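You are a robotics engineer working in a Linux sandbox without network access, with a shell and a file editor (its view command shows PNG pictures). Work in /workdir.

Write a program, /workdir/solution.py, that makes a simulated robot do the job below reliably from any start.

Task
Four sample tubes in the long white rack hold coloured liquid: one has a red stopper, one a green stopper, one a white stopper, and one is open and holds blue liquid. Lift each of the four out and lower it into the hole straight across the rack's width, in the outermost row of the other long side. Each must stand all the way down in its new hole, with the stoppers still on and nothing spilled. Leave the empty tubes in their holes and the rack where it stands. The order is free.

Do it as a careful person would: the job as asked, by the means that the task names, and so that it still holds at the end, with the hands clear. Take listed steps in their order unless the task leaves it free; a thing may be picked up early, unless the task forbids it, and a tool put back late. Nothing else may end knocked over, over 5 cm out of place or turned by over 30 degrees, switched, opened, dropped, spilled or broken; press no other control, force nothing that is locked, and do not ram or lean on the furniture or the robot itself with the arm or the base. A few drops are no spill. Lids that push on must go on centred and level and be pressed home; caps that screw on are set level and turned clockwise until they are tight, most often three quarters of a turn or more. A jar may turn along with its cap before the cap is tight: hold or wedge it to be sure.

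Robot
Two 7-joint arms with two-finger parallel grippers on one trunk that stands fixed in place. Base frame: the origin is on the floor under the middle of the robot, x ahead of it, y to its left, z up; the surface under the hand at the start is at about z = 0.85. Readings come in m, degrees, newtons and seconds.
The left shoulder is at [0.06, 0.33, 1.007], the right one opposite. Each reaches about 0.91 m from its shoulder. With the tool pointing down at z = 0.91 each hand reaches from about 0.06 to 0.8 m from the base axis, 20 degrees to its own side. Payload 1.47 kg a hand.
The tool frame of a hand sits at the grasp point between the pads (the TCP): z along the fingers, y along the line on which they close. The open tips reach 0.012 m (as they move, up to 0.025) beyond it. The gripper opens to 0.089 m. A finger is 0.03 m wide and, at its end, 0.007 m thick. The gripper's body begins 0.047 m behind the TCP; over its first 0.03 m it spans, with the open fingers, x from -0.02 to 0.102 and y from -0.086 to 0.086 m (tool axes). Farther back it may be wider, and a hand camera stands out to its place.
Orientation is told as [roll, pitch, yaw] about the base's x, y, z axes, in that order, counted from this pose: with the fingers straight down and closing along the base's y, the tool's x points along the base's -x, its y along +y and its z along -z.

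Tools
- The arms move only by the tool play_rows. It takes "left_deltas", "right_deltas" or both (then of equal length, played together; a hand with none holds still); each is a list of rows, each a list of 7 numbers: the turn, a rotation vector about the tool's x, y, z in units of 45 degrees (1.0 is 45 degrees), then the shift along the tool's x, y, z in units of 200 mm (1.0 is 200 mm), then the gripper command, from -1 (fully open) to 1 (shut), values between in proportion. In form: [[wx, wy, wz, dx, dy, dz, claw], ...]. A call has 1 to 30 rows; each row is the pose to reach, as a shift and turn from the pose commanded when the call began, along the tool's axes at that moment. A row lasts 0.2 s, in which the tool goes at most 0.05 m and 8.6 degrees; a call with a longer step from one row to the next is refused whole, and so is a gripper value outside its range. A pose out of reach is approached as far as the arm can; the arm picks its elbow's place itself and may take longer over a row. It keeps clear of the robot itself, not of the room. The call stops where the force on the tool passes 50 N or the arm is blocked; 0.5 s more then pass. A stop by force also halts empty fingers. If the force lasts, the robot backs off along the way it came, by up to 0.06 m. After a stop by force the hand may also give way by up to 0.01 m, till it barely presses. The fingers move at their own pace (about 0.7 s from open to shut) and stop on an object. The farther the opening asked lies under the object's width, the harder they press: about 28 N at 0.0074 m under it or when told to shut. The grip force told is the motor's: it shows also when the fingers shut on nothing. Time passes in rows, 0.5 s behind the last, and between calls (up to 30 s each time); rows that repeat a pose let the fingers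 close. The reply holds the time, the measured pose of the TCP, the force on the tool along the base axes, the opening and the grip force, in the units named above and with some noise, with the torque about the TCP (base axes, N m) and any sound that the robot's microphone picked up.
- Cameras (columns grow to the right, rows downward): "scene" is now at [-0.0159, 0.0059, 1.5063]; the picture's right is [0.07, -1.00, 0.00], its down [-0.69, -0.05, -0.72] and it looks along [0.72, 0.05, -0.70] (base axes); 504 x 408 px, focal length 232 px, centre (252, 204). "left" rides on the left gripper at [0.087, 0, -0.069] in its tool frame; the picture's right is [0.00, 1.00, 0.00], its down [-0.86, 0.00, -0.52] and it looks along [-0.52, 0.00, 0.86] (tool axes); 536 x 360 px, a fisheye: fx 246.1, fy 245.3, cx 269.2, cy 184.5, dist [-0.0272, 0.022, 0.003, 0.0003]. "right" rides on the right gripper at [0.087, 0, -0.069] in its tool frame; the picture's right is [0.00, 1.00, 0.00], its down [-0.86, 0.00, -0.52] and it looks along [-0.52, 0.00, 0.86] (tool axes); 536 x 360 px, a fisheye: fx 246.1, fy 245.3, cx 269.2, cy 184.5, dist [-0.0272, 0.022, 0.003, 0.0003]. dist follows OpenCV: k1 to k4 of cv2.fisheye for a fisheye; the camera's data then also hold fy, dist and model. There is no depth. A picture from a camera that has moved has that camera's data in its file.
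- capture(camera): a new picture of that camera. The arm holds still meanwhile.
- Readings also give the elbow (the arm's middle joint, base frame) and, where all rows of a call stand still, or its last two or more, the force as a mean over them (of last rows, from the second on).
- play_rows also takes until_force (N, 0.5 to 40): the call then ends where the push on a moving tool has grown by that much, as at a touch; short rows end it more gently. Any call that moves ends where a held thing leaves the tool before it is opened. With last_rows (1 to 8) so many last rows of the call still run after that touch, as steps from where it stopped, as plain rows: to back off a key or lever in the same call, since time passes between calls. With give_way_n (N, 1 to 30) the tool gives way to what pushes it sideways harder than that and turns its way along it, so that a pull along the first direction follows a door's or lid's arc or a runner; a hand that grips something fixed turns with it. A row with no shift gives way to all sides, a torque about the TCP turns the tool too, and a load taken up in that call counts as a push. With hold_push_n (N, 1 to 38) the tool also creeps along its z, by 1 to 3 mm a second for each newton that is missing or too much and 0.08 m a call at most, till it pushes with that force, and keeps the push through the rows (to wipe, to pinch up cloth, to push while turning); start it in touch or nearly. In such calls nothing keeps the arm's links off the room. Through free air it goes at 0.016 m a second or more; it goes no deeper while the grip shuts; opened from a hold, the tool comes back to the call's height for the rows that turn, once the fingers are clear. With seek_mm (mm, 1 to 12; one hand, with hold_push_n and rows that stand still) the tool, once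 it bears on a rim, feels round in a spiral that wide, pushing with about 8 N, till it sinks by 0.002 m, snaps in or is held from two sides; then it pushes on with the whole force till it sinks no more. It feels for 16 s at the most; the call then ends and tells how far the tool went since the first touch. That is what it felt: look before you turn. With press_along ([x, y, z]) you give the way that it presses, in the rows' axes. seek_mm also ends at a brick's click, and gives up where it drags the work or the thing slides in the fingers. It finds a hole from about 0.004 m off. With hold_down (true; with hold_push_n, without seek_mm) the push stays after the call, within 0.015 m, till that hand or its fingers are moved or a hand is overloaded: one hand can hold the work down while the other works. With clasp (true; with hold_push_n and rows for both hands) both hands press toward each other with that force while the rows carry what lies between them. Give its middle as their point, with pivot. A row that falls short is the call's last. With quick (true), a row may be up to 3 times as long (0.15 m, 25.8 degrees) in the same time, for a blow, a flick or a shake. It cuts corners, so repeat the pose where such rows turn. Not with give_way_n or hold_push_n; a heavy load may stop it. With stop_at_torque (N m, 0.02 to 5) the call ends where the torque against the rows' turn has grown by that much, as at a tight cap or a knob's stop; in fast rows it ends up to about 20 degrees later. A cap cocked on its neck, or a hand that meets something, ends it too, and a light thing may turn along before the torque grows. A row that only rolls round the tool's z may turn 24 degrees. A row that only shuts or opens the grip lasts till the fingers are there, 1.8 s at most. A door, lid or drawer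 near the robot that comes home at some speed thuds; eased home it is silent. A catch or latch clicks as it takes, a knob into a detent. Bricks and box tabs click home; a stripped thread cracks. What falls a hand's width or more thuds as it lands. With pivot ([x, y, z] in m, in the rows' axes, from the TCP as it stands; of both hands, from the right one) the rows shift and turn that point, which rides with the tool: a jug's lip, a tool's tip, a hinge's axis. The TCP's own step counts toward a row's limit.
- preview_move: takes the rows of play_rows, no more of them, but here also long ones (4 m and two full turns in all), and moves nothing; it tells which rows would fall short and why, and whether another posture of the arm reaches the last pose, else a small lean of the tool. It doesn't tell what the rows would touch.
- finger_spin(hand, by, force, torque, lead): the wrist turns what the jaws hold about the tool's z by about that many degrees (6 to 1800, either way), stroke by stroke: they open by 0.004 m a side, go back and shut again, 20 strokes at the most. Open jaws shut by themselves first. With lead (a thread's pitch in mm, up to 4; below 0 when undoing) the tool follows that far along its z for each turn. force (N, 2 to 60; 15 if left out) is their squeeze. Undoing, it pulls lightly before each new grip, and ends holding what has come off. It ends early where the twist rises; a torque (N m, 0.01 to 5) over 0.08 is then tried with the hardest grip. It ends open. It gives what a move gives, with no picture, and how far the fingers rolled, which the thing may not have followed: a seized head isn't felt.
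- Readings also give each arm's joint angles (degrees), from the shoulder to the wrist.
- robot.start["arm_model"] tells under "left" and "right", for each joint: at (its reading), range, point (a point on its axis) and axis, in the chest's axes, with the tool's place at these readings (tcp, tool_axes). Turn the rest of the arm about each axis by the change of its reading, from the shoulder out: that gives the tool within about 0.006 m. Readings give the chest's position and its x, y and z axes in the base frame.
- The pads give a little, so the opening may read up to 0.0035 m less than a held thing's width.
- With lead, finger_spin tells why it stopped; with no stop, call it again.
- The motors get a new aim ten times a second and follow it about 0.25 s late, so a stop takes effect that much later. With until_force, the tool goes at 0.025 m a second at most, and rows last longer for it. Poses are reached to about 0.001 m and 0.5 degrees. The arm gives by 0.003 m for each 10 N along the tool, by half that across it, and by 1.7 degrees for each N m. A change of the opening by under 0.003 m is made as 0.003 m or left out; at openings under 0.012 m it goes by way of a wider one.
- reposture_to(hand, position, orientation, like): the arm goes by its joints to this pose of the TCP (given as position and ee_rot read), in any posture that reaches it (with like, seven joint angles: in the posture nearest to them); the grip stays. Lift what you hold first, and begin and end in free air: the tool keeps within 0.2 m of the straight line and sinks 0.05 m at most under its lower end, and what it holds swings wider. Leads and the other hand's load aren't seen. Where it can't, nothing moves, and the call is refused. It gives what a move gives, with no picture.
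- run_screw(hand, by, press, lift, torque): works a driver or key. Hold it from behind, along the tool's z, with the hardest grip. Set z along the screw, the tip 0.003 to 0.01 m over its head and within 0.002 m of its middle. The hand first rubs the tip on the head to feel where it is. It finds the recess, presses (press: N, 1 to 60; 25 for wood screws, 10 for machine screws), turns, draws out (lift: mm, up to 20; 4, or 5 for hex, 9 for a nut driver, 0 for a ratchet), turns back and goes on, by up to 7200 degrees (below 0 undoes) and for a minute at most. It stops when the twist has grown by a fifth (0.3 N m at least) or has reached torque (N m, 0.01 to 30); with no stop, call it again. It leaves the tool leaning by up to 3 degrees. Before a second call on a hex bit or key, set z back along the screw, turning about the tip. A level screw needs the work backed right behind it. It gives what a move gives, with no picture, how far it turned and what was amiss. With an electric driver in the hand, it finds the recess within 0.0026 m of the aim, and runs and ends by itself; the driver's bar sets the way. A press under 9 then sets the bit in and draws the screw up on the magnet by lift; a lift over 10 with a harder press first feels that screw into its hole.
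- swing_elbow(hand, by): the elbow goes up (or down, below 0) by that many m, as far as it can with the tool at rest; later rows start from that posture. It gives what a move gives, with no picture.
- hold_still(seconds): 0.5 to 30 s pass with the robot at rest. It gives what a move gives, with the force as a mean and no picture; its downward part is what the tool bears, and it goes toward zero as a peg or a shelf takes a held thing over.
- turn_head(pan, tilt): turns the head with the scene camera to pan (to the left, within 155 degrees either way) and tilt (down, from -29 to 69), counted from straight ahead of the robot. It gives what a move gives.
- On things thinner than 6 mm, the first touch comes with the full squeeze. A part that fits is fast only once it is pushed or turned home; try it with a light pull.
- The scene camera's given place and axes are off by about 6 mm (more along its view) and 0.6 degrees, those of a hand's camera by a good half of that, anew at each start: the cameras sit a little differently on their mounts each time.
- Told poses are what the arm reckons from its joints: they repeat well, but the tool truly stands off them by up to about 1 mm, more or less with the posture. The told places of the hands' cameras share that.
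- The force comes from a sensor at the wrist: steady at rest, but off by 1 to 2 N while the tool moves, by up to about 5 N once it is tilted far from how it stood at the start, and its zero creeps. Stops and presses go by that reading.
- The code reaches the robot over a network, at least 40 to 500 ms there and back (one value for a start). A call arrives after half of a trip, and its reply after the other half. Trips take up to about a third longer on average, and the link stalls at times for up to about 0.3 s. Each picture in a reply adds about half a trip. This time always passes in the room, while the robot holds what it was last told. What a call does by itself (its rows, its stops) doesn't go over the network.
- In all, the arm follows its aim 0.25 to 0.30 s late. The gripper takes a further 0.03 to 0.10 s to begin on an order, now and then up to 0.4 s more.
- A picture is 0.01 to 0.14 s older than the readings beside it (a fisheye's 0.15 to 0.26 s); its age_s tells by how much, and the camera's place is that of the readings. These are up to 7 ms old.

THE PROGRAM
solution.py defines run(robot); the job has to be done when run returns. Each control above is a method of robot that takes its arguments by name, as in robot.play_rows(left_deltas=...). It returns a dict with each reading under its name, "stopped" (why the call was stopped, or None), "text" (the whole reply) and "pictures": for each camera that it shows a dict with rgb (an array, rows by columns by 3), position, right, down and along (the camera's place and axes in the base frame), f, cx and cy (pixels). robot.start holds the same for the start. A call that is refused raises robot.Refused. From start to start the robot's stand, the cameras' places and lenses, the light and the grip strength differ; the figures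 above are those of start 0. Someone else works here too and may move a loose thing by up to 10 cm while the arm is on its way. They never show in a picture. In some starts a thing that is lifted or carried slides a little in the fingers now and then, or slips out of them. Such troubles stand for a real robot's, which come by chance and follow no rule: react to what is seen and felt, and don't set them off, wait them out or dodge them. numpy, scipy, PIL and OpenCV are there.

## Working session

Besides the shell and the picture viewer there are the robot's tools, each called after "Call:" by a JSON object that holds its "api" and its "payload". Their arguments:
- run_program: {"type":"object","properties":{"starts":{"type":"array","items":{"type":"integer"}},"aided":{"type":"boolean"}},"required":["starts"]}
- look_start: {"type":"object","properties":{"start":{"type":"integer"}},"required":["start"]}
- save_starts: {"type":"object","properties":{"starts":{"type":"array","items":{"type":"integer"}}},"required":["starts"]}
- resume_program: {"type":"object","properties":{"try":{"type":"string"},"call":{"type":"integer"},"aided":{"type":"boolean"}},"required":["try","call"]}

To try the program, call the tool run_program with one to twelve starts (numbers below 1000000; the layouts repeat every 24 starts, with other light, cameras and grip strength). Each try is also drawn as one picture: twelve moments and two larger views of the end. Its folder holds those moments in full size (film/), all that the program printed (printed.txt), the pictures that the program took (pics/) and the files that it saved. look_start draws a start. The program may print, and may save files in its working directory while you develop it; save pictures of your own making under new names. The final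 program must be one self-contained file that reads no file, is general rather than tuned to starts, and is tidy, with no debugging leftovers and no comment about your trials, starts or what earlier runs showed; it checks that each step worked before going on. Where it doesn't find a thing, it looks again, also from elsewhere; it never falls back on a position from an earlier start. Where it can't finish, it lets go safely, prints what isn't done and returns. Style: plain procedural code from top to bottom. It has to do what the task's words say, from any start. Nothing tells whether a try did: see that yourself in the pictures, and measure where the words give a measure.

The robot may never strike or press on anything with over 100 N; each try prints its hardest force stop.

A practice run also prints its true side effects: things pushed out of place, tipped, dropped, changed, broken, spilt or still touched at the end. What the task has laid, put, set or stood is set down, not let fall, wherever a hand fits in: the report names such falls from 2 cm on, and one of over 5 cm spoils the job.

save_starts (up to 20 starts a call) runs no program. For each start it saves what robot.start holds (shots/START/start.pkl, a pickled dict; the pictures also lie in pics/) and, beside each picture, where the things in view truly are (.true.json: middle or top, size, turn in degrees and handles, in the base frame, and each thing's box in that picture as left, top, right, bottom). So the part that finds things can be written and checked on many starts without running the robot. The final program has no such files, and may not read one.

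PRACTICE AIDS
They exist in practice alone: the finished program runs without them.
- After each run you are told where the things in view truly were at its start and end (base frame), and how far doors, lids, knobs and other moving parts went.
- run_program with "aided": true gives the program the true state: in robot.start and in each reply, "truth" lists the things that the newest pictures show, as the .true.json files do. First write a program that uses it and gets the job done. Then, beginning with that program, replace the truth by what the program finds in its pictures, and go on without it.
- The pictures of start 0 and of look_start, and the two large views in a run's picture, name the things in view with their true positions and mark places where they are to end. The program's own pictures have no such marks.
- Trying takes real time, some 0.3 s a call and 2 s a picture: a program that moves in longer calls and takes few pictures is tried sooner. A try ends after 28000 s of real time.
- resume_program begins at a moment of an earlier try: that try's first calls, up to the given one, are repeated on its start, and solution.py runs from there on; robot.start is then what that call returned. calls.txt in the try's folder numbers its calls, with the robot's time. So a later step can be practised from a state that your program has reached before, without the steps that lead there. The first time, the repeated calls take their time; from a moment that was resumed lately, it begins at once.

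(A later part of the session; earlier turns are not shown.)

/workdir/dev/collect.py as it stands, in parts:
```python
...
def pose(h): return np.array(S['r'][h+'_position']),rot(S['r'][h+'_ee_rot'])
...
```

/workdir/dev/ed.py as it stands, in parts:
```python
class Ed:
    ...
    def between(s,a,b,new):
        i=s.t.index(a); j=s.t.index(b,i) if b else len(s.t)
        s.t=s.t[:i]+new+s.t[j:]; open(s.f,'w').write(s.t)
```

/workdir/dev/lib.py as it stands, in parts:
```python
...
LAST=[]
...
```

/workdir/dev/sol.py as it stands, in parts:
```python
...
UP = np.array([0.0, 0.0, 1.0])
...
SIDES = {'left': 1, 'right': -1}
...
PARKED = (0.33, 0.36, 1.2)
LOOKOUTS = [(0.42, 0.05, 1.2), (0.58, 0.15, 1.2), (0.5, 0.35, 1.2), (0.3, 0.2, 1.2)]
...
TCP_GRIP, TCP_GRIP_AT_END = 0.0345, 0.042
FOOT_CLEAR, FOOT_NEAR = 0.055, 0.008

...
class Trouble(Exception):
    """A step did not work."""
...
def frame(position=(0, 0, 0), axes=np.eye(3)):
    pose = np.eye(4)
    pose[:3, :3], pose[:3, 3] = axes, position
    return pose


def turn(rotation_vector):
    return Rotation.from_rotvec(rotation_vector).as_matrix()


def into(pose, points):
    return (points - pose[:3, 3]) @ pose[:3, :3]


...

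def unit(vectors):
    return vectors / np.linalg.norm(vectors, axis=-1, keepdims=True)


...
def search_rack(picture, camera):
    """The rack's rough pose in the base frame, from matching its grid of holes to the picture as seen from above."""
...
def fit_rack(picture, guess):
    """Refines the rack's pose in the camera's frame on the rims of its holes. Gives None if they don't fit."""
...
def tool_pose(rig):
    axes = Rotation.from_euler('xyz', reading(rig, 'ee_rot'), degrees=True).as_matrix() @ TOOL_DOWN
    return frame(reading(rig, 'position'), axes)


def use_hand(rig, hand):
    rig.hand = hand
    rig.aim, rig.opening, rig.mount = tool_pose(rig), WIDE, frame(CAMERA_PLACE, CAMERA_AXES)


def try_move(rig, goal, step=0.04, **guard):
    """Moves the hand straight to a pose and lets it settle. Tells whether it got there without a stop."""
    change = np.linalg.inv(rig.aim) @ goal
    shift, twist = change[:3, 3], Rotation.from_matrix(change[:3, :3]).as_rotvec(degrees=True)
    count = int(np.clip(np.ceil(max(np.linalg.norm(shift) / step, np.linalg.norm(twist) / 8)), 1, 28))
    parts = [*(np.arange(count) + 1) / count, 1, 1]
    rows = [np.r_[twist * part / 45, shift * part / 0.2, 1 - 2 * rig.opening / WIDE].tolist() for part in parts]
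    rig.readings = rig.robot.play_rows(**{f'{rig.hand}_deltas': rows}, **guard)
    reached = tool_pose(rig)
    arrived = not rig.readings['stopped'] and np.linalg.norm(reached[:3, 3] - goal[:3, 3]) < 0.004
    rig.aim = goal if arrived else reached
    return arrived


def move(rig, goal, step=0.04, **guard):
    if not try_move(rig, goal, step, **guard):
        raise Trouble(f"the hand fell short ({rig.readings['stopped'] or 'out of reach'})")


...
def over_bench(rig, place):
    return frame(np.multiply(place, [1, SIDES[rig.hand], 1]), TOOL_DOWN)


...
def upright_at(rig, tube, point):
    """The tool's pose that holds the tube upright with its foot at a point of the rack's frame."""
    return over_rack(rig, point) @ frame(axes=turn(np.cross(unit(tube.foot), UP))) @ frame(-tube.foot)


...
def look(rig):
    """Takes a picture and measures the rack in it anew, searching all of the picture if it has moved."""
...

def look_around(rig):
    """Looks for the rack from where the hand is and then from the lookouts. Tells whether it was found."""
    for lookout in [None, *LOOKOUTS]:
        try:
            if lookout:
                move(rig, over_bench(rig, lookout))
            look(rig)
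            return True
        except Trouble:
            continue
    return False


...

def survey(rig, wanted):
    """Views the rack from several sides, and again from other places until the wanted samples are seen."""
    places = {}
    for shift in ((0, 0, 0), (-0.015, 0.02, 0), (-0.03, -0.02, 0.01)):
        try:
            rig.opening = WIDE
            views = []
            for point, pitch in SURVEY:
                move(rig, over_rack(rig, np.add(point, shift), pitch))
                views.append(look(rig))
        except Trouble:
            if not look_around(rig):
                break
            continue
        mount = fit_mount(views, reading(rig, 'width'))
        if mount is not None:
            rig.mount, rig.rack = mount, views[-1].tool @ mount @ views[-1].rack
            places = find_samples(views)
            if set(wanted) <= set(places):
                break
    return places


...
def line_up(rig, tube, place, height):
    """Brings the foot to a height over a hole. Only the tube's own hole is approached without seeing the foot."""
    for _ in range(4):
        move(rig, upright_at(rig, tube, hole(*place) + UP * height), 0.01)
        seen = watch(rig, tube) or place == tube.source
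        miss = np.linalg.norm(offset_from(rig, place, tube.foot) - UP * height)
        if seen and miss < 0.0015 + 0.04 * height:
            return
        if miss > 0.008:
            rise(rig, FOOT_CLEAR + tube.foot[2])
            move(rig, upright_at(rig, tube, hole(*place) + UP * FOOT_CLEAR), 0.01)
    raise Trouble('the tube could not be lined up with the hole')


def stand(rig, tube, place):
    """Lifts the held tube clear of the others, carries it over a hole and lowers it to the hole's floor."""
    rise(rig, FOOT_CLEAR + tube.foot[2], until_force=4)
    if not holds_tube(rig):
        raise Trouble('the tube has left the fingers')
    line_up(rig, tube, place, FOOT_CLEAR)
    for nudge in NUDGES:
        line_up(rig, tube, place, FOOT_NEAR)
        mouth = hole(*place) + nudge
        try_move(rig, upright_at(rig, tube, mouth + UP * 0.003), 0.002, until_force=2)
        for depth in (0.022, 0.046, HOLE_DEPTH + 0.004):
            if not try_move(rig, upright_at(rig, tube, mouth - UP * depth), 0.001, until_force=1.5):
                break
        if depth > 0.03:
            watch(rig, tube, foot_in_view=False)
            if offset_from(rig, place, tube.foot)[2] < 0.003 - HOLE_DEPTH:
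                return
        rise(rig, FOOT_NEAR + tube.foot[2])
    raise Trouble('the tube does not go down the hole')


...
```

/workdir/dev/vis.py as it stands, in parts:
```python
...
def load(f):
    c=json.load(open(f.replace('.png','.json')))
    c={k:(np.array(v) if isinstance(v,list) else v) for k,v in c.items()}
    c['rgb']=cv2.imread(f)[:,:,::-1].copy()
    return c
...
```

```bash
cd /workdir && cat dev/tail.py dev/ed.py dev/stat.py dev/lib.py; ls runs dev
```

```text
import pickle, time
_LOG=open('log.txt','w'); _V=[]
np.set_printoptions(precision=2,suppress=True,linewidth=250)
def _p(*a): print(*a,file=_LOG,flush=True)
_try_move=try_move
def try_move(rig,goal,step=0.04,**g):
    r=_try_move(rig,goal,step,**g); T=tool_pose(rig); R=rig.readings
    snd=[l for l in R['text'].split('\n') if 'sound' in l or 'hear' in l or 'out of reach' in l]; snd and print(R['t'],*snd)
    _p('move',R['t'],rig.hand,T[:3,3]*1e3,'err',(T[:3,3]-goal[:3,3])*1e3,Rotation.from_matrix(T[:3,:3]@goal[:3,:3].T).as_rotvec(degrees=True),'F',R.get(rig.hand+'_mean force',R[rig.hand+'_force']),'w',reading(rig,'width'),reading(rig,'grasp_force'),g,r,(R['stopped'] or '')[:250].replace('the force on the tool changed by as much as was asked','FORCE'),*snd)
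    return r
_look=look
def look(rig):
    v=_look(rig); _V.append(v); _p('   look',rig.rack[:3,3]*1e3,Rotation.from_matrix(rig.rack[:3,:3]).as_rotvec(degrees=True)); return v
_watch=watch
def watch(rig,tube,foot_in_view=True):
    r=_watch(rig,tube,foot_in_view); sl=(tube.foot[2]-tube.lip-TUBE_TOP-HOLE_DEPTH)*1e3; (abs(sl)>1 or not r or np.hypot(*tube.foot[:2])>0.0025) and print(rig.readings['t'],'watch',r,'slide %.1f'%sl,tube.foot*1e3); _p('   watch',r,'foot',tube.foot*1e3,'slide %.2f'%((tube.foot[2]-tube.lip-TUBE_TOP-HOLE_DEPTH)*1e3),'off',offset_from(rig,(0,tube.source[1]),tube.foot)*1e3); return r
_fs=find_samples
def find_samples(views):
    r=_fs(views); S=np.mean([sample_scores(v) for v in views],0); _p('   samples',r,np.sort(S,1)[:,-2:].ravel()); return r
_fm=fit_mount
def fit_mount(views,o):
    r=_fm(views,o); _p('   mount',None if r is None else ((r[:3,3]-CAMERA_PLACE)*1e3,Rotation.from_matrix(r[:3,:3]@CAMERA_AXES.T).as_rotvec(degrees=True))); return r
_run=run
def run(robot):
    try: _run(robot)
    finally: pickle.dump([vars(v) for v in _V],open('views.pkl','wb'))
class Ed:
    def __init__(s,f='dev/sol.py'): s.f=f; s.t=open(f).read()
    def __call__(s,a,b):
        assert s.t.count(a)==1,(s.t.count(a),a)
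        s.t=s.t.replace(a,b); open(s.f,'w').write(s.t)
    def between(s,a,b,new):
        i=s.t.index(a); j=s.t.index(b,i) if b else len(s.t)
        s.t=s.t[:i]+new+s.t[j:]; open(s.f,'w').write(s.t)
import sys,re,numpy as np
np.set_printoptions(precision=2,suppress=True,linewidth=200)
num=lambda s:np.array([float(x) for x in s.split()])
E=[];C=[]
for run in sys.argv[1:]:
    L=open(run+'/log.txt').read().split('\n'); o=[]; grips=set()
    last=None
    for i,l in enumerate(L):
        m=re.match(r'move (\S+) \w+ \[(.*?)\] err \[(.*?)\] \[(.*?)\] F \[(.*?)\] w (\S+) (\S+) (\{.*?\}) (\w+)',l)
        if m:
            p,e=num(m[2]),num(m[3])
            if float(m[6])<0.02: grips.add(round(float(m[7])))
            if m[9]=='False': o.append('%s:z%.0f(%s)'%(m[1],p[2],m[8][15:-1].strip()))
            if '1.5' in m[8]: E.append(e[:2])
    w=[re.search(r'off \[(.*?)\]',l)[1] for l in L if 'watch' in l]
    fl=[num(x)[2] for x in w if num(x)[2]<-55]
    print(run[5:],'grip',sorted(grips),'floor',np.array(fl),' '.join(o))
E=np.array(E); print(E.mean(0),E.std(0))
import sys,pickle,glob,json,time; sys.path.insert(0,'dev')
import sol
from sol import *
np.set_printoptions(precision=2,suppress=True,linewidth=220)
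def loadpic(f):
    d=json.load(open(f[:-4]+'.json')); d['rgb']=cv2.imread(f)[...,::-1].copy(); return d
def told(c):
    return frame(c['position'],Rotation.from_matrix(np.array([c['right'],c['down'],c['along']]).T).as_matrix())
def views(run): return [SimpleNamespace(**v) for v in pickle.load(open(run+'/views.pkl','rb'))]
def surveys(V):
    return [V[i:i+3] for i in range(len(V)-2) if V[i].tool[2,2]<-0.99 and V[i+1].tool[2,2]>-0.95 and V[i+2].tool[2,2]>-0.95]
LAST=[]
_fo=sol.fit_outline
def fo(*a):
    r=_fo(*a); LAST.append(r); return r
sol.fit_outline=fo
dev:
base.py
cache.py
cal.py
collect.py
ed.py
exp1.py
fit.py
lib.py
mont.py
sol.py
stat.py
summ.py
t1.py
t2.py
t3.py
tail.py
u1.py
u10.py
u11.py
u12.py
u13.py
u2.py
u3.py
u4.py
u5.py
u6.py
u7.py
u8.py
u9.py
v.py
views.pkl
vis.py

runs:
002_start1
004_start0
005_start0
006_start0
006_start1
006_start2
006_start3
006_start4
006_start5
007_start2
008_start10
008_start11
008_start12
008_start13
008_start6
008_start7
008_start8
008_start9
009_start100
010_start100
011_start101
011_start102
011_start103
011_start104
011_start105
011_start106
011_start107
011_start108
```

```bash
cd /workdir && cat runs/011_start103/log.txt | cut -c1-260 | head -120; ls runs/011_start103 runs/011_start103/pics | head -40
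```

```text
move 3.0 left [ 329.3  360.1 1200.1] err [-0.7  0.1  0.1] [0.  0.1 0. ] F [-0.28, 0.49, -0.05] w 0.0888 0.1 {} True 
move 4.9 right [ 329.3 -360.2 1199.8] err [-0.7 -0.2 -0.2] [ 0.   0.  -0.1] F [-0.52, -0.55, 0.17] w 0.0888 0.1 {} True 
move 10.7 left [ 420.3   49.9 1200.3] err [ 0.3 -0.1  0.3] [ 0.1  0.1 -0. ] F [0.1, -0.51, 0.07] w 0.0888 0.0 {} True 
   look [462.59 -48.47 948.58] [0.71 0.51 0.16]
move 16.9 left [ 329.7  360.8 1200.1] err [-0.3  0.8  0.1] [-0.1 -0.1 -0. ] F [-0.35, 0.3, -0.39] w 0.0888 0.0 {} True 
move 20.1 right [ 472.9  -48.9 1078.3] err [ 0.31 -0.46 -0.19] [ 0.    0.   -0.26] F [0.52, 0.59, -0.03] w 0.0888 0.1 {} True 
move 27.4 right [ 420.4  -50.  1200. ] err [0.4 0.  0. ] [ 0.   0.  -0.1] F [-0.5, -0.29, 0.66] w 0.0888 0.2 {} True 
   look [467.02 -52.25 950.63] [-0.29  1.07 -0.05]
move 30.3 right [ 462.5  -32.9 1081. ] err [ 0.46 -0.65  0.37] [-0.1   0.   -0.04] F [0.37, 0.25, -0.46] w 0.0888 0.0 {} True 
   look [467.05 -51.99 951.26] [-0.28  0.06  0.02]
move 33.1 right [ 440.3   17.6 1050.6] err [ 0.28 -0.4  -0.35] [-0.09  0.2  -0.17] F [0.42, 0.28, 0.07] w 0.0888 0.0 {} True 
   look [466.85 -51.88 952.59] [-0.14  0.16  0.01]
move 35.8 right [ 440.   -82.3 1052.7] err [ 0.15 -0.41 -0.04] [-0.09  0.2  -0.15] F [0.3, -0.69, 0.03] w 0.0888 0.0 {} True 
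   look [467.18 -51.74 952.52] [-0.18  0.09 -0.1 ]
   mount (array([ 3.55,  0.22, -0.53]), array([-0.23, -0.1 , -0.09]))
   samples {'red-stoppered': (3, 9), 'green-stoppered': (3, 6), 'white-stoppered': (3, 3), 'open blue': (3, 0)} [0.05 0.53 0.   0.34 0.67 0.97 0.03 0.23]
move 38.9 right [ 496.8 -157.5 1042.3] err [ 0.36 -0.3   0.46] [0.   0.   0.01] F [0.25, -0.2, -0.08] w 0.0256 0.1 {} True 
   look [463.67 -50.39 952.16] [-0.05  0.12  0.14]
move 43.0 right [ 496.4 -157.8  993.9] err [ 0.04 -0.95 -0.28] [ 0.   -0.1  -0.04] F [0.1, -0.19, -0.24] w 0.0256 0.1 {'until_force': 4} True 
   look [463.56 -50.54 952.12] [-0.07  0.08  0.15]
move 45.4 right [ 496.5 -157.8  994. ] err [ 0.14 -0.95 -0.18] [ 0.   -0.1  -0.04] F [0.03, -0.12, -0.18] w 0.0124 8.0 {} True 
   look [463.67 -50.56 952.19] [-0.07  0.06  0.15]
move 52.2 right [ 496.5 -157.3 1113. ] err [ 0.14 -0.45 -0.4 ] [ 0.   -0.1  -0.04] F [0.03, -0.05, -0.19] w 0.0124 7.4 {'until_force': 4} True 
move 54.9 right [ 432.  -158.1 1114.2] err [ 0.48 -0.91  0.63] [ 0.   -0.1  -0.05] F [-0.25, 0.11, -0.27] w 0.0124 7.9 {} True 
   look [463.59 -50.67 952.08] [-0.08  0.06  0.12]
   watch True foot [  0.16   0.34 106.21] slide 0.00 off [ 0.59 -0.56 55.74]
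move 58.3 right [ 431.9 -157.6 1066.9] err [ 0.52 -0.32  0.44] [ 0.18 -0.01 -0.02] F [0.37, -0.06, -0.24] w 0.0124 8.1 {} True 
   look [464.   -50.42 951.94] [-0.01  0.18  0.16]
   watch True foot [  0.6    0.2  106.21] slide 0.00 off [-0.4  -0.36  8.63]
move 61.1 right [ 432.2 -157.7 1061.3] err [ 0.35 -0.65  0.03] [ 0.01 -0.18 -0.06] F [0.12, -0.01, -0.21] w 0.0124 7.9 {'until_force': 2} True 
move 67.5 right [ 432.1 -158.  1036.7] err [ 0.25 -0.95  0.43] [ 0.01 -0.18 -0.06] F [0.14, 0.0, -0.36] w 0.0124 7.5 {'until_force': 1.5} True 
move 73.8 right [ 432.5 -157.5 1012.7] err [ 0.65 -0.45  0.43] [ 0.01 -0.18 -0.06] F [0.04, -0.14, -0.05] w 0.0124 7.5 {'until_force': 1.5} True 
move 78.9 right [ 432.9 -157.1  994. ] err [ 1.05 -0.05  4.23] [ 0.01 -0.08 -0.06] F [0.1, -0.3, 0.6] w 0.0124 7.2 {'until_force': 1.5} False stopped in row 21 (right hand): FORCE; the commanded pose now lies on the row's line, as far along as the tool got
   look [463.68 -50.39 952.42] [0.01 0.07 0.04]
   watch True foot [  0.6    0.2  106.21] slide 0.00 off [  1.79  -0.14 -64.65]
move 81.3 right [ 433. -157.  994.] err [0.1 0.1 0. ] [0. 0. 0.] F [0.31, -0.16, 0.05] w 0.0256 0.1 {} True 
move 83.7 right [ 432.4 -157.4 1042.6] err [-0.5  -0.3   0.18] [0. 0. 0.] F [0.07, -0.65, 0.18] w 0.0256 0.1 {} True 
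move 85.8 right [ 473.1  -50.1 1082.5] err [-0.58  0.28  0.1 ] [-0.1   0.2   0.16] F [0.47, -0.26, -0.01] w 0.0888 0.2 {} True 
   look [463.37 -50.33 952.35] [0.12 0.03 0.17]
move 88.7 right [ 450.9   -1.  1051.6] err [-0.32 -0.64 -0.87] [-0.    0.1  -0.17] F [0.57, 0.3, -0.21] w 0.0888 0.0 {} True 
   look [463.96 -50.71 951.69] [-0.01 -0.03  0.16]
move 91.3 right [ 451.6 -101.2 1051.9] err [-0.5  -0.46  0.2 ] [-0.09  0.1  -0.  ] F [0.39, -0.59, -0.2] w 0.0888 0.1 {} True 
   look [463.85 -50.38 951.94] [0.01 0.15 0.07]
   mount (array([ 3.83,  0.78, -0.63]), array([-0.12, -0.15,  0.12]))
   samples {'red-stoppered': (3, 9), 'green-stoppered': (3, 6), 'white-stoppered': (3, 3), 'open blue': (0, 0)} [0.1  0.54 0.   0.34 0.78 0.97 0.03 0.19]
move 94.3 right [ 495.8 -112.  1042. ] err [-0.32 -0.67  0.05] [ 0.    0.2  -0.03] F [0.37, -0.16, -0.15] w 0.0256 0.0 {} True 
   look [463.64 -50.32 952.18] [-0.09 -0.04 -0.11]
move 98.8 right [ 495.3 -111.9  987. ] err [-0.65 -0.63  0.2 ] [ 0.    0.1  -0.09] F [-0.13, -0.18, -0.21] w 0.0256 0.0 {'until_force': 4} True 
   look [463.86 -50.23 952.25] [-0.06 -0.01 -0.13]
move 101.2 right [ 495.4 -112.   986.4] err [-0.55 -0.73 -0.4 ] [-0.1   0.1  -0.09] F [0.1, -0.33, 0.06] w 0.0136 4.1 {} True 
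   look [463.94 -50.37 952.35] [-0.15  0.   -0.12]
move 108.1 right [ 495.6 -111.7 1105.8] err [-0.35 -0.43  0.05] [-0.1   0.1  -0.09] F [0.05, -0.03, -0.34] w 0.0136 4.0 {'until_force': 4} True 
move 110.8 right [ 430.8 -112.2 1106.6] err [-0.57 -1.02  0.7 ] [-0.1   0.2  -0.08] F [-0.15, -0.17, -0.26] w 0.0136 4.4 {} True 
   look [463.52 -51.2  952.15] [-0.27  0.25 -0.14]
   watch True foot [-0.82  0.52 98.4 ] slide 0.00 off [ 0.1  -0.12 55.61]
move 114.0 right [ 430.2 -112.1 1058.8] err [-0.74 -0.1  -0.19] [ 0.11  0.22 -0.06] F [0.09, 0.09, -0.37] w 0.0136 4.2 {} True 
   look [463.8  -50.99 952.04] [-0.22  0.11 -0.18]
   watch True foot [-0.48  0.56 98.4 ] slide 0.00 off [-1.72 -0.15  8.06]
move 116.9 right [ 430.2 -112.  1054.3] err [-0.98 -0.23  0.56] [ 0.13 -0.08 -0.02] F [-0.05, -0.07, -0.31] w 0.0136 4.3 {'until_force': 2} True 
move 123.4 right [ 431.  -111.9 1029.4] err [-0.18 -0.13  0.66] [ 0.13 -0.08 -0.02] F [0.0, 0.0, -0.39] w 0.0136 3.7 {'until_force': 1.5} True 
move 129.5 right [ 430.6 -112.  1005. ] err [-0.58 -0.23  0.26] [ 0.13 -0.08 -0.02] F [0.15, -0.04, -0.2] w 0.0136 3.9 {'until_force': 1.5} True 
move 134.7 right [ 431.2 -111.9  986.3] err [ 0.02 -0.13  4.06] [ 0.13 -0.08 -0.02] F [-0.1, 0.2, 0.6] w 0.0136 4.5 {'until_force': 1.5} False stopped in row 22 (right hand): FORCE; the commanded pose now lies on the row's line, as far along as the tool got
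   look [463.68 -50.79 952.48] [-0.18 -0.07 -0.16]
   watch True foot [-0.48  0.56 98.4 ] slide 0.00 off [  0.18   0.1  -64.73]
move 137.2 right [ 431.2 -112.   986.3] err [ 0.  -0.1  0. ] [0. 0. 0.] F [0.11, 0.04, -0.23] w 0.026 0.0 {} True 
move 139.8 right [ 430.6 -112.2 1042.2] err [-0.6  -0.3  -0.28] [0. 0. 0.] F [0.01, -0.09, -0.12] w 0.026 0.1 {} True 
move 141.7 right [ 473.2  -50.6 1081.9] err [-0.48  0.22 -0.59] [-0.2   0.3  -0.04] F [0.57, -0.16, -0.03] w 0.0888 0.1 {} True 
   look [463.64 -50.87 952.53] [-0.1   0.06 -0.06]
move 144.7 right [ 451.4   -0.9 1052.2] err [-0.29 -0.04 -0.26] [-0.27  0.4   0.03] F [0.8, 0.33, -0.3] w 0.0888 0.1 {} True 
   look [463.66 -50.69 951.86] [ 0.04 -0.11 -0.08]
move 147.3 right [ 451.2 -100.8 1051.8] err [-0.38 -0.12 -0.01] [-0.27  0.5   0.06] F [0.26, -0.57, 0.07] w 0.0888 0.0 {} True 
   look [463.9  -50.51 952.07] [ 0.02  0.13 -0.13]
   mount (array([ 3.72,  0.32, -0.5 ]), array([-0.19, -0.17, -0.07]))
   samples {'red-stoppered': (3, 9), 'green-stoppered': (3, 6), 'white-stoppered': (0, 3), 'open blue': (0, 0)} [ 0.1   0.54 -0.    0.34  0.81  1.05  0.03  0.19]
move 150.3 right [ 495.6  -65.5 1041.9] err [-0.78  0.26 -0.08] [-0.3   0.3   0.04] F [0.25, -0.16, -0.29] w 0.0256 0.0 {} True 
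   look [463.72 -50.29 952.46] [ 0.02 -0.11  0.2 ]
move 154.6 right [495.5 -65.5 986.6] err [-0.7  -0.1  -0.41] [-0.3   0.3  -0.19] F [0.31, -0.05, -0.13] w 0.0256 0.0 {'until_force': 4} True 
   look [463.69 -50.48 952.29] [ 0.06 -0.03  0.08]
move 157.1 right [495.6 -65.5 986.7] err [-0.6  -0.1  -0.31] [-0.3   0.3  -0.19] F [0.37, -0.09, -0.18] w 0.0136 3.8 {} True 
   look [463.76 -50.47 952.37] [0.06 0.   0.09]
move 163.9 right [ 495.6  -65.  1105.4] err [-0.6   0.4  -0.82] [-0.3  0.2 -0.2] F [0.06, -0.14, -0.63] w 0.0136 3.6 {'until_force': 4} True 
move 166.7 right [ 431.4  -65.8 1106.3] err [ 0.04 -0.06  0.1 ] [-0.4   0.3  -0.08] F [-0.21, -0.28, -0.39] w 0.0136 4.1 {} True 
   look [463.93 -50.85 952.25] [-0.14  0.12  0.04]
   watch True foot [-0.87  0.23 98.84] slide 0.00 off [ 0.13 -0.3  55.1 ]
move 169.8 right [ 430.8  -66.4 1059.1] err [-0.71 -0.31 -0.1 ] [-0.26  0.4  -0.04] F [0.03, 0.05, -0.6] w 0.0136 3.9 {} True 
   look [463.44 -50.99 952.11] [-0.11  0.25  0.06]
   watch True foot [-0.72  0.28 98.84] slide 0.00 off [-1.09 -0.58  7.97]
move 172.6 right [ 431.   -65.8 1053.8] err [-0.03  0.45 -0.33] [-0.24  0.38 -0.05] F [-0.1, 0.01, -0.68] w 0.0136 4.0 {'until_force': 2} True 
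move 179.1 right [ 431.   -66.2 1028.5] err [-0.03  0.05 -0.63] [-0.24  0.38 -0.05] F [0.27, -0.32, -0.32] w 0.0136 3.8 {'until_force': 1.5} True 
move 185.4 right [ 430.9  -66.2 1005.1] err [-0.13  0.05 -0.03] [-0.24  0.38 -0.05] F [0.05, -0.3, -0.57] w 0.0136 3.6 {'until_force': 1.5} True 
move 190.6 right [430.8 -66.1 986.4] err [-0.23  0.15  3.77] [-0.24  0.38 -0.05] F [0.2, -0.4, 0.5] w 0.0136 4.0 {'until_force': 1.5} False stopped in row 22 (right hand): FORCE; the commanded pose now lies on the row's line, as far along as the tool got
   look [463.66 -50.75 952.3 ] [-0.07 -0.17  0.01]
   watch True foot [-0.72  0.28 98.84] slide 0.00 off [ -1.28  -0.46 -64.66]
move 193.1 right [430.9 -66.1 986.4] err [0.1 0.  0. ] [0. 0. 0.] F [0.09, -0.36, -0.16] w 0.026 0.2 {} True 
move 195.6 right [ 430.3  -66.6 1042.5] err [-0.5 -0.5  0.2] [ 0.1 -0.  -0. ] F [0.16, -0.3, -0.16] w 0.026 0.1 {} True 
move 197.3 right [ 473.   -50.4 1082.5] err [-0.66  0.35  0.17] [ 0.1  -0.2   0.09] F [0.58, -0.3, 0.14] w 0.0888 0.2 {} True 
   look [463.64 -50.29 952.43] [-0.06  0.06  0.11]
move 200.2 right [ 450.8   -1.  1051.9] err [-0.74 -0.68 -0.5 ] [ 0.18 -0.3   0.08] F [0.79, 0.41, -0.23] w 0.0888 0.1 {} True 
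   look [463.92 -50.97 951.68] [0.01 0.01 0.13]
move 203.1 right [ 451.2 -101.4 1051.3] err [-0.83 -0.4  -0.38] [ 0.18 -0.3   0.06] F [0.5, -0.27, -0.17] w 0.0888 0.1 {} True 
   look [463.81 -50.73 951.82] [-0.05  0.06  0.09]
   mount None
move 206.0 right [ 458.1  -31.3 1082.4] err [-0.68 -0.56  0.59] [ 0.   -0.3  -0.09] F [0.32, 0.21, 0.03] w 0.0888 0.1 {} True 
   look [463.85 -50.7  952.2 ] [-0.04  0.12  0.09]
move 208.9 right [ 436.7   18.8 1052.4] err [-0.04 -0.45  0.2 ] [ 0.27 -0.3  -0.06] F [0.94, 0.4, -0.28] w 0.0888 0.1 {} True 
   look [464.14 -50.78 951.99] [-0.01 -0.05  0.2 ]
move 211.6 right [ 436.6  -81.5 1051.6] err [-0.65 -0.62 -0.37] [ 0.18 -0.2  -0.12] F [0.38, -0.37, -0.08] w 0.0888 0.0 {} True 
   look [463.89 -50.69 951.83] [-0.06 -0.02  0.05]
   mount (array([ 3.69,  0.4 , -0.34]), array([-0.2 , -0.18, -0.02]))
   samples {'red-stoppered': (3, 9), 'green-stoppered': (0, 6), 'white-stoppered': (0, 3), 'open blue': (0, 0)} [ 0.05  0.53 -0.    0.35  0.69  1.02  0.03  0.24]
move 214.5 right [ 495.7  -20.2 1042.1] err [-0.74 -0.02  0.35] [ 0.1  -0.1  -0.01] F [0.58, -0.04, -0.41] w 0.0256 0.1 {} True 
   look [463.41 -50.25 952.13] [0.08 0.03 0.07]
move 219.0 right [495.4 -20.1 986.7] err [-0.4  -0.33  0.04] [ 0.   -0.1  -0.07] F [0.2, -0.04, 0.03] w 0.0256 0.1 {'until_force': 4} True 
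   look [463.62 -50.6  952.16] [ 0.04 -0.02  0.09]
move 221.5 right [495.4 -20.  986.8] err [-0.4  -0.23  0.14] [ 0.   -0.1  -0.07] F [0.22, -0.02, 0.07] w 0.0136 3.9 {} True 
   look [463.6  -50.58 952.17] [ 0.04 -0.04  0.1 ]
move 228.4 right [ 495.1  -20.7 1106.3] err [-0.7  -0.93  0.04] [ 0.1  -0.1  -0.07] F [0.13, 0.0, -0.15] w 0.0136 3.6 {'until_force': 4} True 
move 231.1 right [ 430.3  -20.5 1105.9] err [-0.82 -0.31 -0.35] [ 0.  -0.1 -0.1] F [0.27, 0.09, -0.09] w 0.0136 3.8 {} True 
   look [463.79 -50.78 952.04] [-0.07  0.2   0.  ]
   watch True foot [ 0.62 -0.21 99.09] slide 0.00 off [-1.7  -0.43 54.7 ]
runs/011_start103:
calls.txt
film
film.png
log.txt
pics
printed.txt
solution.py
views.pkl

runs/011_start103/pics:
000_left.json
000_left.png
000_right.json
000_right.png
000_scene.json
000_scene.png
003_left.json
003_left.png
007_left.json
007_left.png
011_right.json
011_right.png
012_right.json
012_right.png
015_right.json
015_right.png
018_right.json
018_right.png
020_right.json
020_right.png
023_right.json
023_right.png
025_right.json
025_right.png
028_right.json
028_right.png
030_right.json
030_right.png
034_right.json
```

View /workdir/start0/pics/000_scene.png

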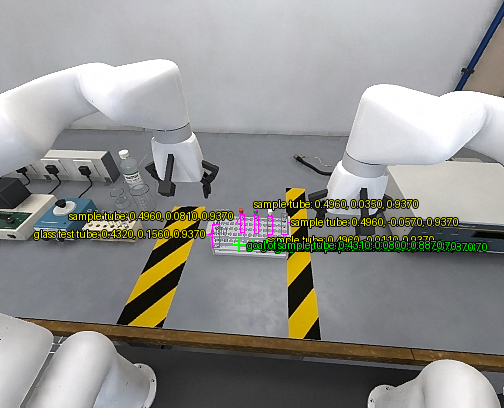

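```bash
cd /workdir && ls runs/011_start103/pics/*.png | sed -n '8,24p'; python3 - <<'E'
import cv2,glob,numpy as np
f=sorted(glob.glob('runs/011_start103/pics/*_right.png'))
im=[cv2.imread(f[i]) for i in (3,4,6,7,9,10)]
cv2.imwrite('/tmp/m.png',np.vstack([np.hstack(im[:3]),np.hstack(im[3:])]))
E
sed -n '120,200p' runs/011_start103/log.txt | cut -c1-330 | tail -22; cat runs/011_start103/printed.txt
```

```text
runs/011_start103/pics/015_right.png
runs/011_start103/pics/018_right.png
runs/011_start103/pics/020_right.png
runs/011_start103/pics/023_right.png
runs/011_start103/pics/025_right.png
runs/011_start103/pics/028_right.png
runs/011_start103/pics/030_right.png
runs/011_start103/pics/034_right.png
runs/011_start103/pics/037_right.png
runs/011_start103/pics/045_right.png
runs/011_start103/pics/050_right.png
runs/011_start103/pics/052_right.png
runs/011_start103/pics/055_right.png
runs/011_start103/pics/057_right.png
runs/011_start103/pics/060_right.png
runs/011_start103/pics/062_right.png
runs/011_start103/pics/066_right.png
move 264.3 right [ 431.4  -20.3 1005.3] err [0.03 0.23 0.1 ] [-0.08  0.38  0.41] F [0.19, 0.03, -0.57] w 0.0136 3.7 {'until_force': 1.5} True 
move 269.4 right [431.2 -20.1 986.6] err [-0.17  0.43  3.9 ] [-0.08  0.38  0.41] F [0.0, 0.0, 0.1] w 0.0136 3.3 {'until_force': 1.5} False stopped in row 21 (right hand): FORCE; the commanded pose now lies on the row's line, as far along as the tool got
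   look [463.68 -50.97 952.22] [ 0.02 -0.18  0.01]
   watch True foot [ 0.31 -0.13 99.09] slide 0.00 off [ -0.9    0.29 -64.61]
move 271.8 right [431.2 -20.1 986.6] err [0. 0. 0.] [0. 0. 0.] F [0.04, 0.14, -0.4] w 0.026 0.2 {} True 
move 274.3 right [ 430.7  -19.8 1041.9] err [-0.5   0.3  -0.32] [ 0.1 -0.1 -0. ] F [0.09, 0.17, -0.12] w 0.026 0.1 {} True 
move 276.0 right [ 473.3  -51.8 1082. ] err [-0.38 -0.83 -0.25] [ 0.2  -0.1  -0.11] F [0.44, -0.3, -0.12] w 0.0888 0.1 {} True 
   look [464.11 -50.68 952.24] [0.02 0.03 0.09]
move 278.8 right [ 451.8   -0.7 1052.4] err [-0.23  0.    0.14] [ 0.18 -0.2  -0.1 ] F [0.89, 0.47, -0.17] w 0.0888 0.0 {} True 
   look [464.04 -50.61 952.16] [ 0.08 -0.05  0.04]
move 281.5 right [ 451.  -101.  1051.6] err [-1.08 -0.38 -0.47] [ 0.18 -0.2  -0.06] F [0.75, -0.02, -0.39] w 0.0888 0.0 {} True 
   look [464.06 -50.58 952.51] [ 0.05  0.02 -0.01]
   mount None
move 284.5 right [ 458.9  -31.1 1082.7] err [-0.17 -0.52  0.17] [ 0.4  -0.2   0.01] F [0.25, -0.25, -0.03] w 0.0888 0.0 {} True 
   look [463.99 -50.81 951.86] [ 0.02 -0.01 -0.03]
move 287.3 right [ 437.4   19.  1052. ] err [ 0.37 -0.2   0.12] [ 0.18 -0.3  -0.38] F [0.83, 0.52, -0.1] w 0.0888 0.0 {} True 
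   look [464.17 -51.03 952.36] [ 0.05 -0.15  0.03]
move 290.1 right [ 436.4  -81.1 1052.5] err [-0.79 -0.06  0.24] [ 0.27 -0.2  -0.31] F [0.69, -0.02, -0.13] w 0.0888 0.0 {} True 
   look [463.86 -50.49 952.54] [0.08 0.02 0.05]
   mount (array([ 3.6 ,  0.44, -0.53]), array([-0.16, -0.13, -0.05]))
   samples {'red-stoppered': (0, 9), 'green-stoppered': (0, 6), 'white-stoppered': (0, 3), 'open blue': (0, 0)} [0.05 0.55 0.   0.35 0.69 0.98 0.03 0.23]
move 293.5 right [ 360.1 -275.7 1154.9] err [ 30.1  84.3 -45.1] [ 0.03 -7.8  -0.99] F [0.2, 0.2, 0.0] w 0.0888 0.1 {} False  right hand out of reach, approached as far as the arm can: row 7 (row 7: joint 1, 7 at its end (1 is at the shoulder); short by 0.026 m and 2.0 degrees)
234.4 watch True slide 0.0 [-4.97 -0.07 99.09]
293.5 right hand out of reach, approached as far as the arm can: row 7 (row 7: joint 1, 7 at its end (1 is at the shoulder); short by 0.026 m and 2.0 degrees)
Stopped: the hand fell short (out of reach).
All four tubes stand in their new holes.
```

View /tmp/m.png

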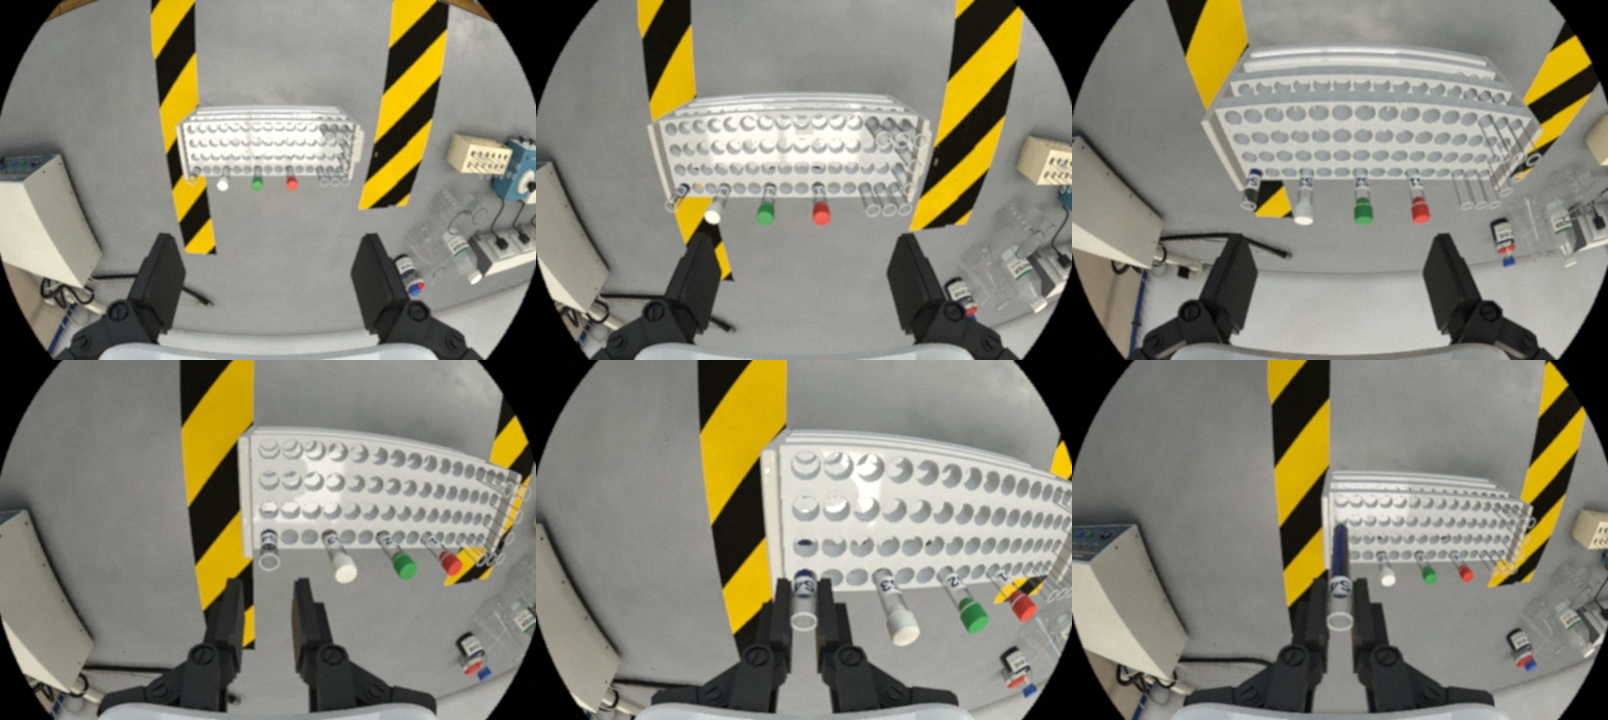

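```bash
cd /workdir && head -20 runs/011_start103/calls.txt | cut -c1-200; ls shots | head -40; python3 - <<'E'
import sys; sys.path.insert(0,'dev')
from lib import *
import os
for s in sorted(os.listdir('shots'),key=int):
    st=pickle.load(open(f'shots/{s}/start.pkl','rb'))
    out=[]
    for h in SIDES:
        rig=SimpleNamespace(readings=st,rack=None); use_hand(rig,h)
        pic=st['pictures'][h]; cam=tool_pose(rig)@rig.mount
        t=time.time(); seen=fit_rack(pic,np.linalg.inv(cam)@search_rack(pic,cam))
        out.append((h,np.array(st[h+'_position']),None if seen is None else (cam@seen)[:3,3]*1e3, round(LAST[-1][1],2)))
    print(s,*[str(x) for o in out for x in o])
E
```

```text
1 3.0 s play_rows
2 4.9 s play_rows
3 5.3 s capture
4 10.7 s play_rows
5 11.1 s capture
6 16.9 s play_rows
7 20.1 s play_rows
8 20.5 s capture
9 23.2 s capture
10 27.4 s play_rows
11 27.8 s capture
12 30.3 s play_rows
13 30.7 s capture
14 33.1 s play_rows
15 33.5 s capture
16 35.8 s play_rows
17 36.1 s capture
18 38.9 s play_rows
19 39.3 s capture
20 43.0 s play_rows
0
1
10
11
12
13
14
15
16
17
18
19
2
20
21
22
23
3
4
5
6
7
8
9
0 left [0.42 0.2  1.13] [467.74  49.04 947.82] 0.79 right [ 0.35 -0.17  1.12] [456.35  52.63 955.82] 0.83
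1 left [0.38 0.09 1.21] [460.54 -44.22 950.41] 0.73 right [ 0.38 -0.26  1.12] [450.83 -51.27 959.19] 0.85
2 left [0.38 0.11 1.14] [460.52  -1.08 955.15] 0.8 right [ 0.36 -0.15  1.18] [463.03  -2.06 956.33] 0.83
3 left [0.35 0.17 1.17] [457.93  48.21 956.55] 0.83 right [ 0.35 -0.18  1.13] [467.55  49.11 947.59] 0.85
4 left [0.38 0.11 1.2 ] [464.1  -53.63 949.36] 0.8 right [ 0.33 -0.21  1.17] [464.47 -55.91 948.98] 0.83
5 left [0.36 0.16 1.11] [459.45   0.39 951.08] 0.81 right [ 0.34 -0.2   1.19] [461.21  -3.76 956.68] 0.85
6 left [0.34 0.19 1.18] [465.39  50.47 946.03] 0.82 right [ 0.36 -0.15  1.16] [465.64  52.01 949.95] 0.87
7 left [0.32 0.04 1.17] [462.19 -53.45 956.16] 0.85 right [ 0.38 -0.27  1.1 ] [462.05 -50.18 958.42] 0.86
8 left [0.36 0.16 1.17] [460.7   -1.98 947.7 ] 0.84 right [ 0.34 -0.19  1.16] [467.04  -3.49 943.41] 0.85
9 left [0.36 0.15 1.17] [459.67  44.47 950.49] 0.82 right [ 0.35 -0.17  1.18] [464.82  51.79 946.2 ] 0.9
10 left [0.46 0.07 1.15] [461.32 -52.66 948.04] 0.71 right [ 0.32 -0.23  1.21] [464.93 -56.35 945.08] 0.85
11 left [0.36 0.16 1.13] [457.83   2.05 953.3 ] 0.83 right [ 0.35 -0.18  1.14] [465.75  -4.86 949.4 ] 0.81
12 left [0.37 0.13 1.14] [464.78  47.6  944.15] 0.79 right [ 0.36 -0.15  1.11] [459.98  48.27 956.48] 0.82
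13 left [0.38 0.11 1.15] [461.13 -51.12 948.67] 0.83 right [ 0.34 -0.19  1.12] [465.47 -53.34 949.14] 0.81
14 left [0.38 0.11 1.17] [460.42  -0.48 953.65] 0.79 right [ 0.36 -0.15  1.18] [458.99  -2.17 956.83] 0.84
15 left [0.39 0.06 1.1 ] [459.62 -54.49 951.61] 0.81 right [ 0.38 -0.26  1.12] [462.17 -51.33 949.54] 0.89
16 left [0.38 0.1  1.14] [459.28  -3.03 955.18] 0.82 right [ 0.34 -0.19  1.18] [465.35   2.06 949.42] 0.85
17 left [0.38 0.11 1.1 ] [464.12  -6.63 948.92] 0.8 right [ 0.39 -0.25  1.1 ] [464.71   2.86 952.28] 0.87
18 left [0.38 0.09 1.13] [463.94  -2.   945.19] 0.81 right [ 0.34 -0.19  1.15] [471.1   -2.56 944.65] 0.83
19 left [0.37 0.14 1.12] [463.45  -2.58 950.96] 0.84 right [ 0.33 -0.21  1.13] [460.27  -3.35 956.64] 0.75
20 left [0.36 0.16 1.12] [469.44   1.94 946.13] 0.83 right [ 0.33 -0.2   1.17] [464.01  -3.23 948.82] 0.84
21 left [0.38 0.11 1.13] [459.17  -2.09 955.4 ] 0.82 right [ 0.36 -0.16  1.21] [464.06  -2.13 951.13] 0.8
22 left [0.37 0.12 1.16] [459.19  -1.75 956.79] 0.82 right [ 0.35 -0.17  1.11] [462.86   0.4  948.89] 0.82
23 left [0.38 0.09 1.14] [460.97   1.55 951.9 ] 0.8 right [ 0.34 -0.19  1.17] [463.43  -1.24 952.07] 0.84
```

```bash
cd /workdir && grep -n -i -B3 -A8 'pop\|sound' runs/009_start100/log.txt | cut -c1-420 | head -60; cat dev/exp1.py; grep -i -n 'pop\|sound' runs/010_start100/log.txt runs/010_start100/printed.txt | cut -c1-400 | head; cat runs/009_start100/calls.txt | tail -50 | tr '\n' ';'
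```

```text
110-   watch True foot [ 0.45 -0.27 98.89] slide 0.00 off [0.49 0.11 7.87]
111-move 187.2 right [ 431.5  -19.9 1054.7] err [-0.03 -0.24 -0.13] [ 0.14 -0.24 -0.06] F [-0.03, 0.03, 0.21] w 0.0137 {'until_force': 2} True 
112-move 191.2 right [ 431.2  -19.7 1041.3] err [-0.33 -0.04  0.47] [ 0.14 -0.24 -0.06] F [0.04, -0.01, -0.13] w 0.0137 {'until_force': 2} True 
113:move 194.3 right [ 432.2  -19.6 1012.9] err [ 0.67  0.06 28.57] [ 0.14 -0.24 -0.06] F [-0.2, -0.1, 0.7] w 0.0137 {'until_force': 4} False stopped in row 12 (right hand): the force on the tool changed by as much as was asked; the commanded heard: pop
114-   look [463.87 -50.3  953.29] [ 0.03 -0.14 -0.03]
115-   watch False foot [ 0.45 -0.27 98.89] slide 0.00 off [  1.05   0.47 -39.22]
116-move 197.2 right [ 431.8  -19.8 1060.1] err [-0.4  -0.2  -0.08] [0. 0. 0.] F [-0.04, -0.16, 0.1] w 0.0137 {} True 
117-move 198.7 right [ 430.7  -19.5 1059.5] err [-0.75  0.34 -0.61] [-0.36  0.26 -0.07] F [0.12, 0.0, -0.03] w 0.0137 {} True 
118-   look [463.82 -50.34 952.98] [ 0.03 -0.06  0.01]
119-   watch False foot [ 0.45 -0.27 98.89] slide 0.00 off [-1.13 -0.21  7.66]
120-move 200.7 right [ 430.8  -19.5 1059.5] err [-0.58  0.41 -0.35] [-0.36  0.26 -0.11] F [0.12, 0.01, -0.01] w 0.0137 {} True 
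121-   look [463.93 -50.33 952.94] [0.04 0.01 0.02]

GRIP=%s; FORCE=%s
SHUT=GRIP
def _run(robot):
    rig = SimpleNamespace(robot=robot, readings=robot.start, rack=None)
    choose_hand(rig); places=survey(rig,SAMPLES)
    for name in list(SAMPLES)[:3]:
        src=places[name]; goal=(0,src[1]); tube=grip(rig,src)
        print(name,'grip',reading(rig,'width'),reading(rig,'grasp_force'))
        try:
            rise(rig,FOOT_CLEAR+tube.foot[2],until_force=4); line_up(rig,tube,goal,FOOT_CLEAR)
            dirs={'r':[(1,0),(-1,0)],'g':[(0,1),(0,-1)],'w':[(.7,.7),(-.7,-.7)]}[name[0]]
            for d in (1.0,1.5,2.5,4,6):
                for u in dirs:
                    line_up(rig,tube,goal,FOOT_NEAR); f0=tube.foot.copy(); r0=rig.rack[:3,3].copy()
                    m=hole(*goal)+np.r_[u,0]*d/1e3
                    try_move(rig,upright_at(rig,tube,m+UP*0.003),0.002,until_force=2)
                    ok=True
                    for z in (-0.022,-0.045):
                        ok=ok and try_move(rig,upright_at(rig,tube,m+UP*z),0.001,until_force=FORCE)
                    R=rig.readings; pop='pop' in R['text']
                    off=offset_from(rig,goal,tube.foot)*1e3
                    if pop: print(d,u,off,'POP'); raise Trouble('pop')
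                    rise(rig,FOOT_NEAR+tube.foot[2]); s=watch(rig,tube)
                    print(d,u,'ok' if ok else 'stop',off,'dfoot',(tube.foot-f0)*1e3,'drack',(rig.rack[:2,3]-r0[:2])*1e3,'' if s else 'UNSEEN')
            stand(rig,tube,src)
        except Trouble as t:
            print(t); rise(rig,0.16); move(rig,over_rack(rig,hole(2,src[1])+UP*0.03),0.01)
        let_go(rig)
runs/010_start100/log.txt:92:move 195.3 right [ 427.6  -20.4 1059.1] err [-0.06 -0.7  -0.22] [ 0.32 -0.15 -0.13] F [-0.01, 0.0, 0.13] w 0.0137 {} True  heard: pop
runs/010_start100/log.txt:173:move 302.6 right [ 430.8  -61.7 1029.7] err [-0.54 -0.24  0.26] [-0.13 -0.16 -0.01] F [0.0, 0.01, 0.23] w 0.0137 {'until_force': 1.5} True  heard: pop
runs/010_start100/log.txt:256:move 414.4 right [ 433.9 -108.3 1046.5] err [-0.24 -0.2  16.39] [-0.04 -0.05 -0.29] F [0.1, -0.2, 0.9] w 0.0137 {'until_force': 1.5} False stopped in row 11 (right hand): the force on the tool changed by as much as was asked; the commanded heard: pop
runs/010_start100/printed.txt:27:4 (0.7, 0.7) [ 2.65  2.55 -5.61] POP
runs/010_start100/printed.txt:28:pop
86 171.8 s play_rows;87 172.1 s capture;88 178.5 s play_rows;89 181.1 s play_rows;90 181.5 s capture;91 184.4 s play_rows;92 184.7 s capture;93 187.2 s play_rows;94 191.2 s play_rows;95 194.3 s play_rows;96 194.6 s capture;97 197.2 s play_rows;98 198.7 s play_rows;99 199.0 s capture;100 200.7 s play_rows;101 201.1 s capture;102 202.9 s play_rows;103 203.2 s capture;104 205.1 s play_rows;105 205.3 s capture;106 208.8 s play_rows;107 211.4 s play_rows;108 211.8 s capture;109 214.4 s play_rows;110 214.7 s capture;111 216.9 s play_rows;112 221.1 s play_rows;113 226.2 s play_rows;114 226.5 s capture;115 228.3 s play_rows;116 230.7 s play_rows;117 232.3 s play_rows;118 232.7 s capture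;119 235.0 s play_rows;120 235.3 s capture;121 237.6 s play_rows;122 237.8 s capture;123 240.3 s play_rows;124 240.7 s capture;125 243.1 s play_rows;126 243.5 s capture;127 245.6 s play_rows;128 245.9 s capture;129 248.5 s play_rows;130 248.8 s capture;131 251.2 s play_rows;132 251.5 s capture;133 253.7 s play_rows;134 254.0 s capture;135 257.5 s play_rows;
```

```bash
cd /workdir && cp dev/sol.py dev/sol_v2.py && python3 - <<'E'
import sys; sys.path.insert(0,'dev')
from ed import Ed
e=Ed()
e("FOOT_CLEAR, FOOT_NEAR = 0.055, 0.008","FOOT_CLEAR, FOOT_NEAR = 0.066, 0.025")
e.between("    reached = tool_pose(rig)\n    arrived","def move(rig",'''    reached = tool_pose(rig)
    arrived = not rig.readings['stopped'] and distance(reached, goal) < 0.004
    # After a touch, the robot's aim stays on the line of the move.
    part = 1 if arrived else into(rig.aim, reached[:3, 3]) @ shift / max(shift @ shift, 1e-9)
    on_line = rig.aim @ frame(shift * part, turn(np.radians(twist) * part))
    rig.aim = on_line if distance(reached, on_line) < 0.0018 else reached
    return arrived


''')
e('''def unit(vectors):''','''def distance(pose, other):
    return np.linalg.norm(pose[:3, 3] - other[:3, 3])


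def unit(vectors):''')
e.between("def look_around(rig):","def survey(rig",'''def sees_rack(rig):
    try:
        look(rig)
    except Trouble:
        return False
    return True


def look_around(rig):
    """Looks for the rack from one lookout after another. Tells whether it was found."""
    return any(try_move(rig, over_bench(rig, lookout)) and sees_rack(rig) for lookout in LOOKOUTS)


def take_up(rig, hand):
    """Parks the other hand and goes on with this one."""
    use_hand(rig, 'left' if hand == 'right' else 'right')
    try_move(rig, over_bench(rig, PARKED))
    use_hand(rig, hand)


def choose_hand(rig):
    """Finds the rack and takes up the hand on its side."""
    use_hand(rig, 'left')
    if not sees_rack(rig):
        for hand in SIDES:
            take_up(rig, hand)
            if look_around(rig):
                break
        else:
            raise Trouble('the rack was not found')
    take_up(rig, 'left' if rig.rack[1, 3] > 0.02 else 'right')


''')
e("if seen and miss < 0.0015 + 0.04 * height:","if seen and miss < 0.001 + 0.04 * height:")
e("        try_move(rig, upright_at(rig, tube, mouth + UP * 0.003), 0.002, until_force=2)\n","        try_move(rig, upright_at(rig, tube, mouth + UP * 0.003), 0.003, until_force=2)\n")
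t=open('dev/tail.py').read()
t=t.replace("*snd)\n    return r","*snd,'J',R[rig.hand+'_joint angles'],'aimerr',(T[:3,3]-rig.aim[:3,3])*1e3,R.get('heard',''))\n    return r")
open('dev/tail.py','w').write(t)
E
cat dev/sol.py dev/tail.py > solution.py; grep -n "joint" dev/tail.py | cut -c1-80
```

```text
11:    _p('move',R['t'],rig.hand,T[:3,3]*1e3,'err',(T[:3,3]-goal[:3,3])*1e3,Rota
```

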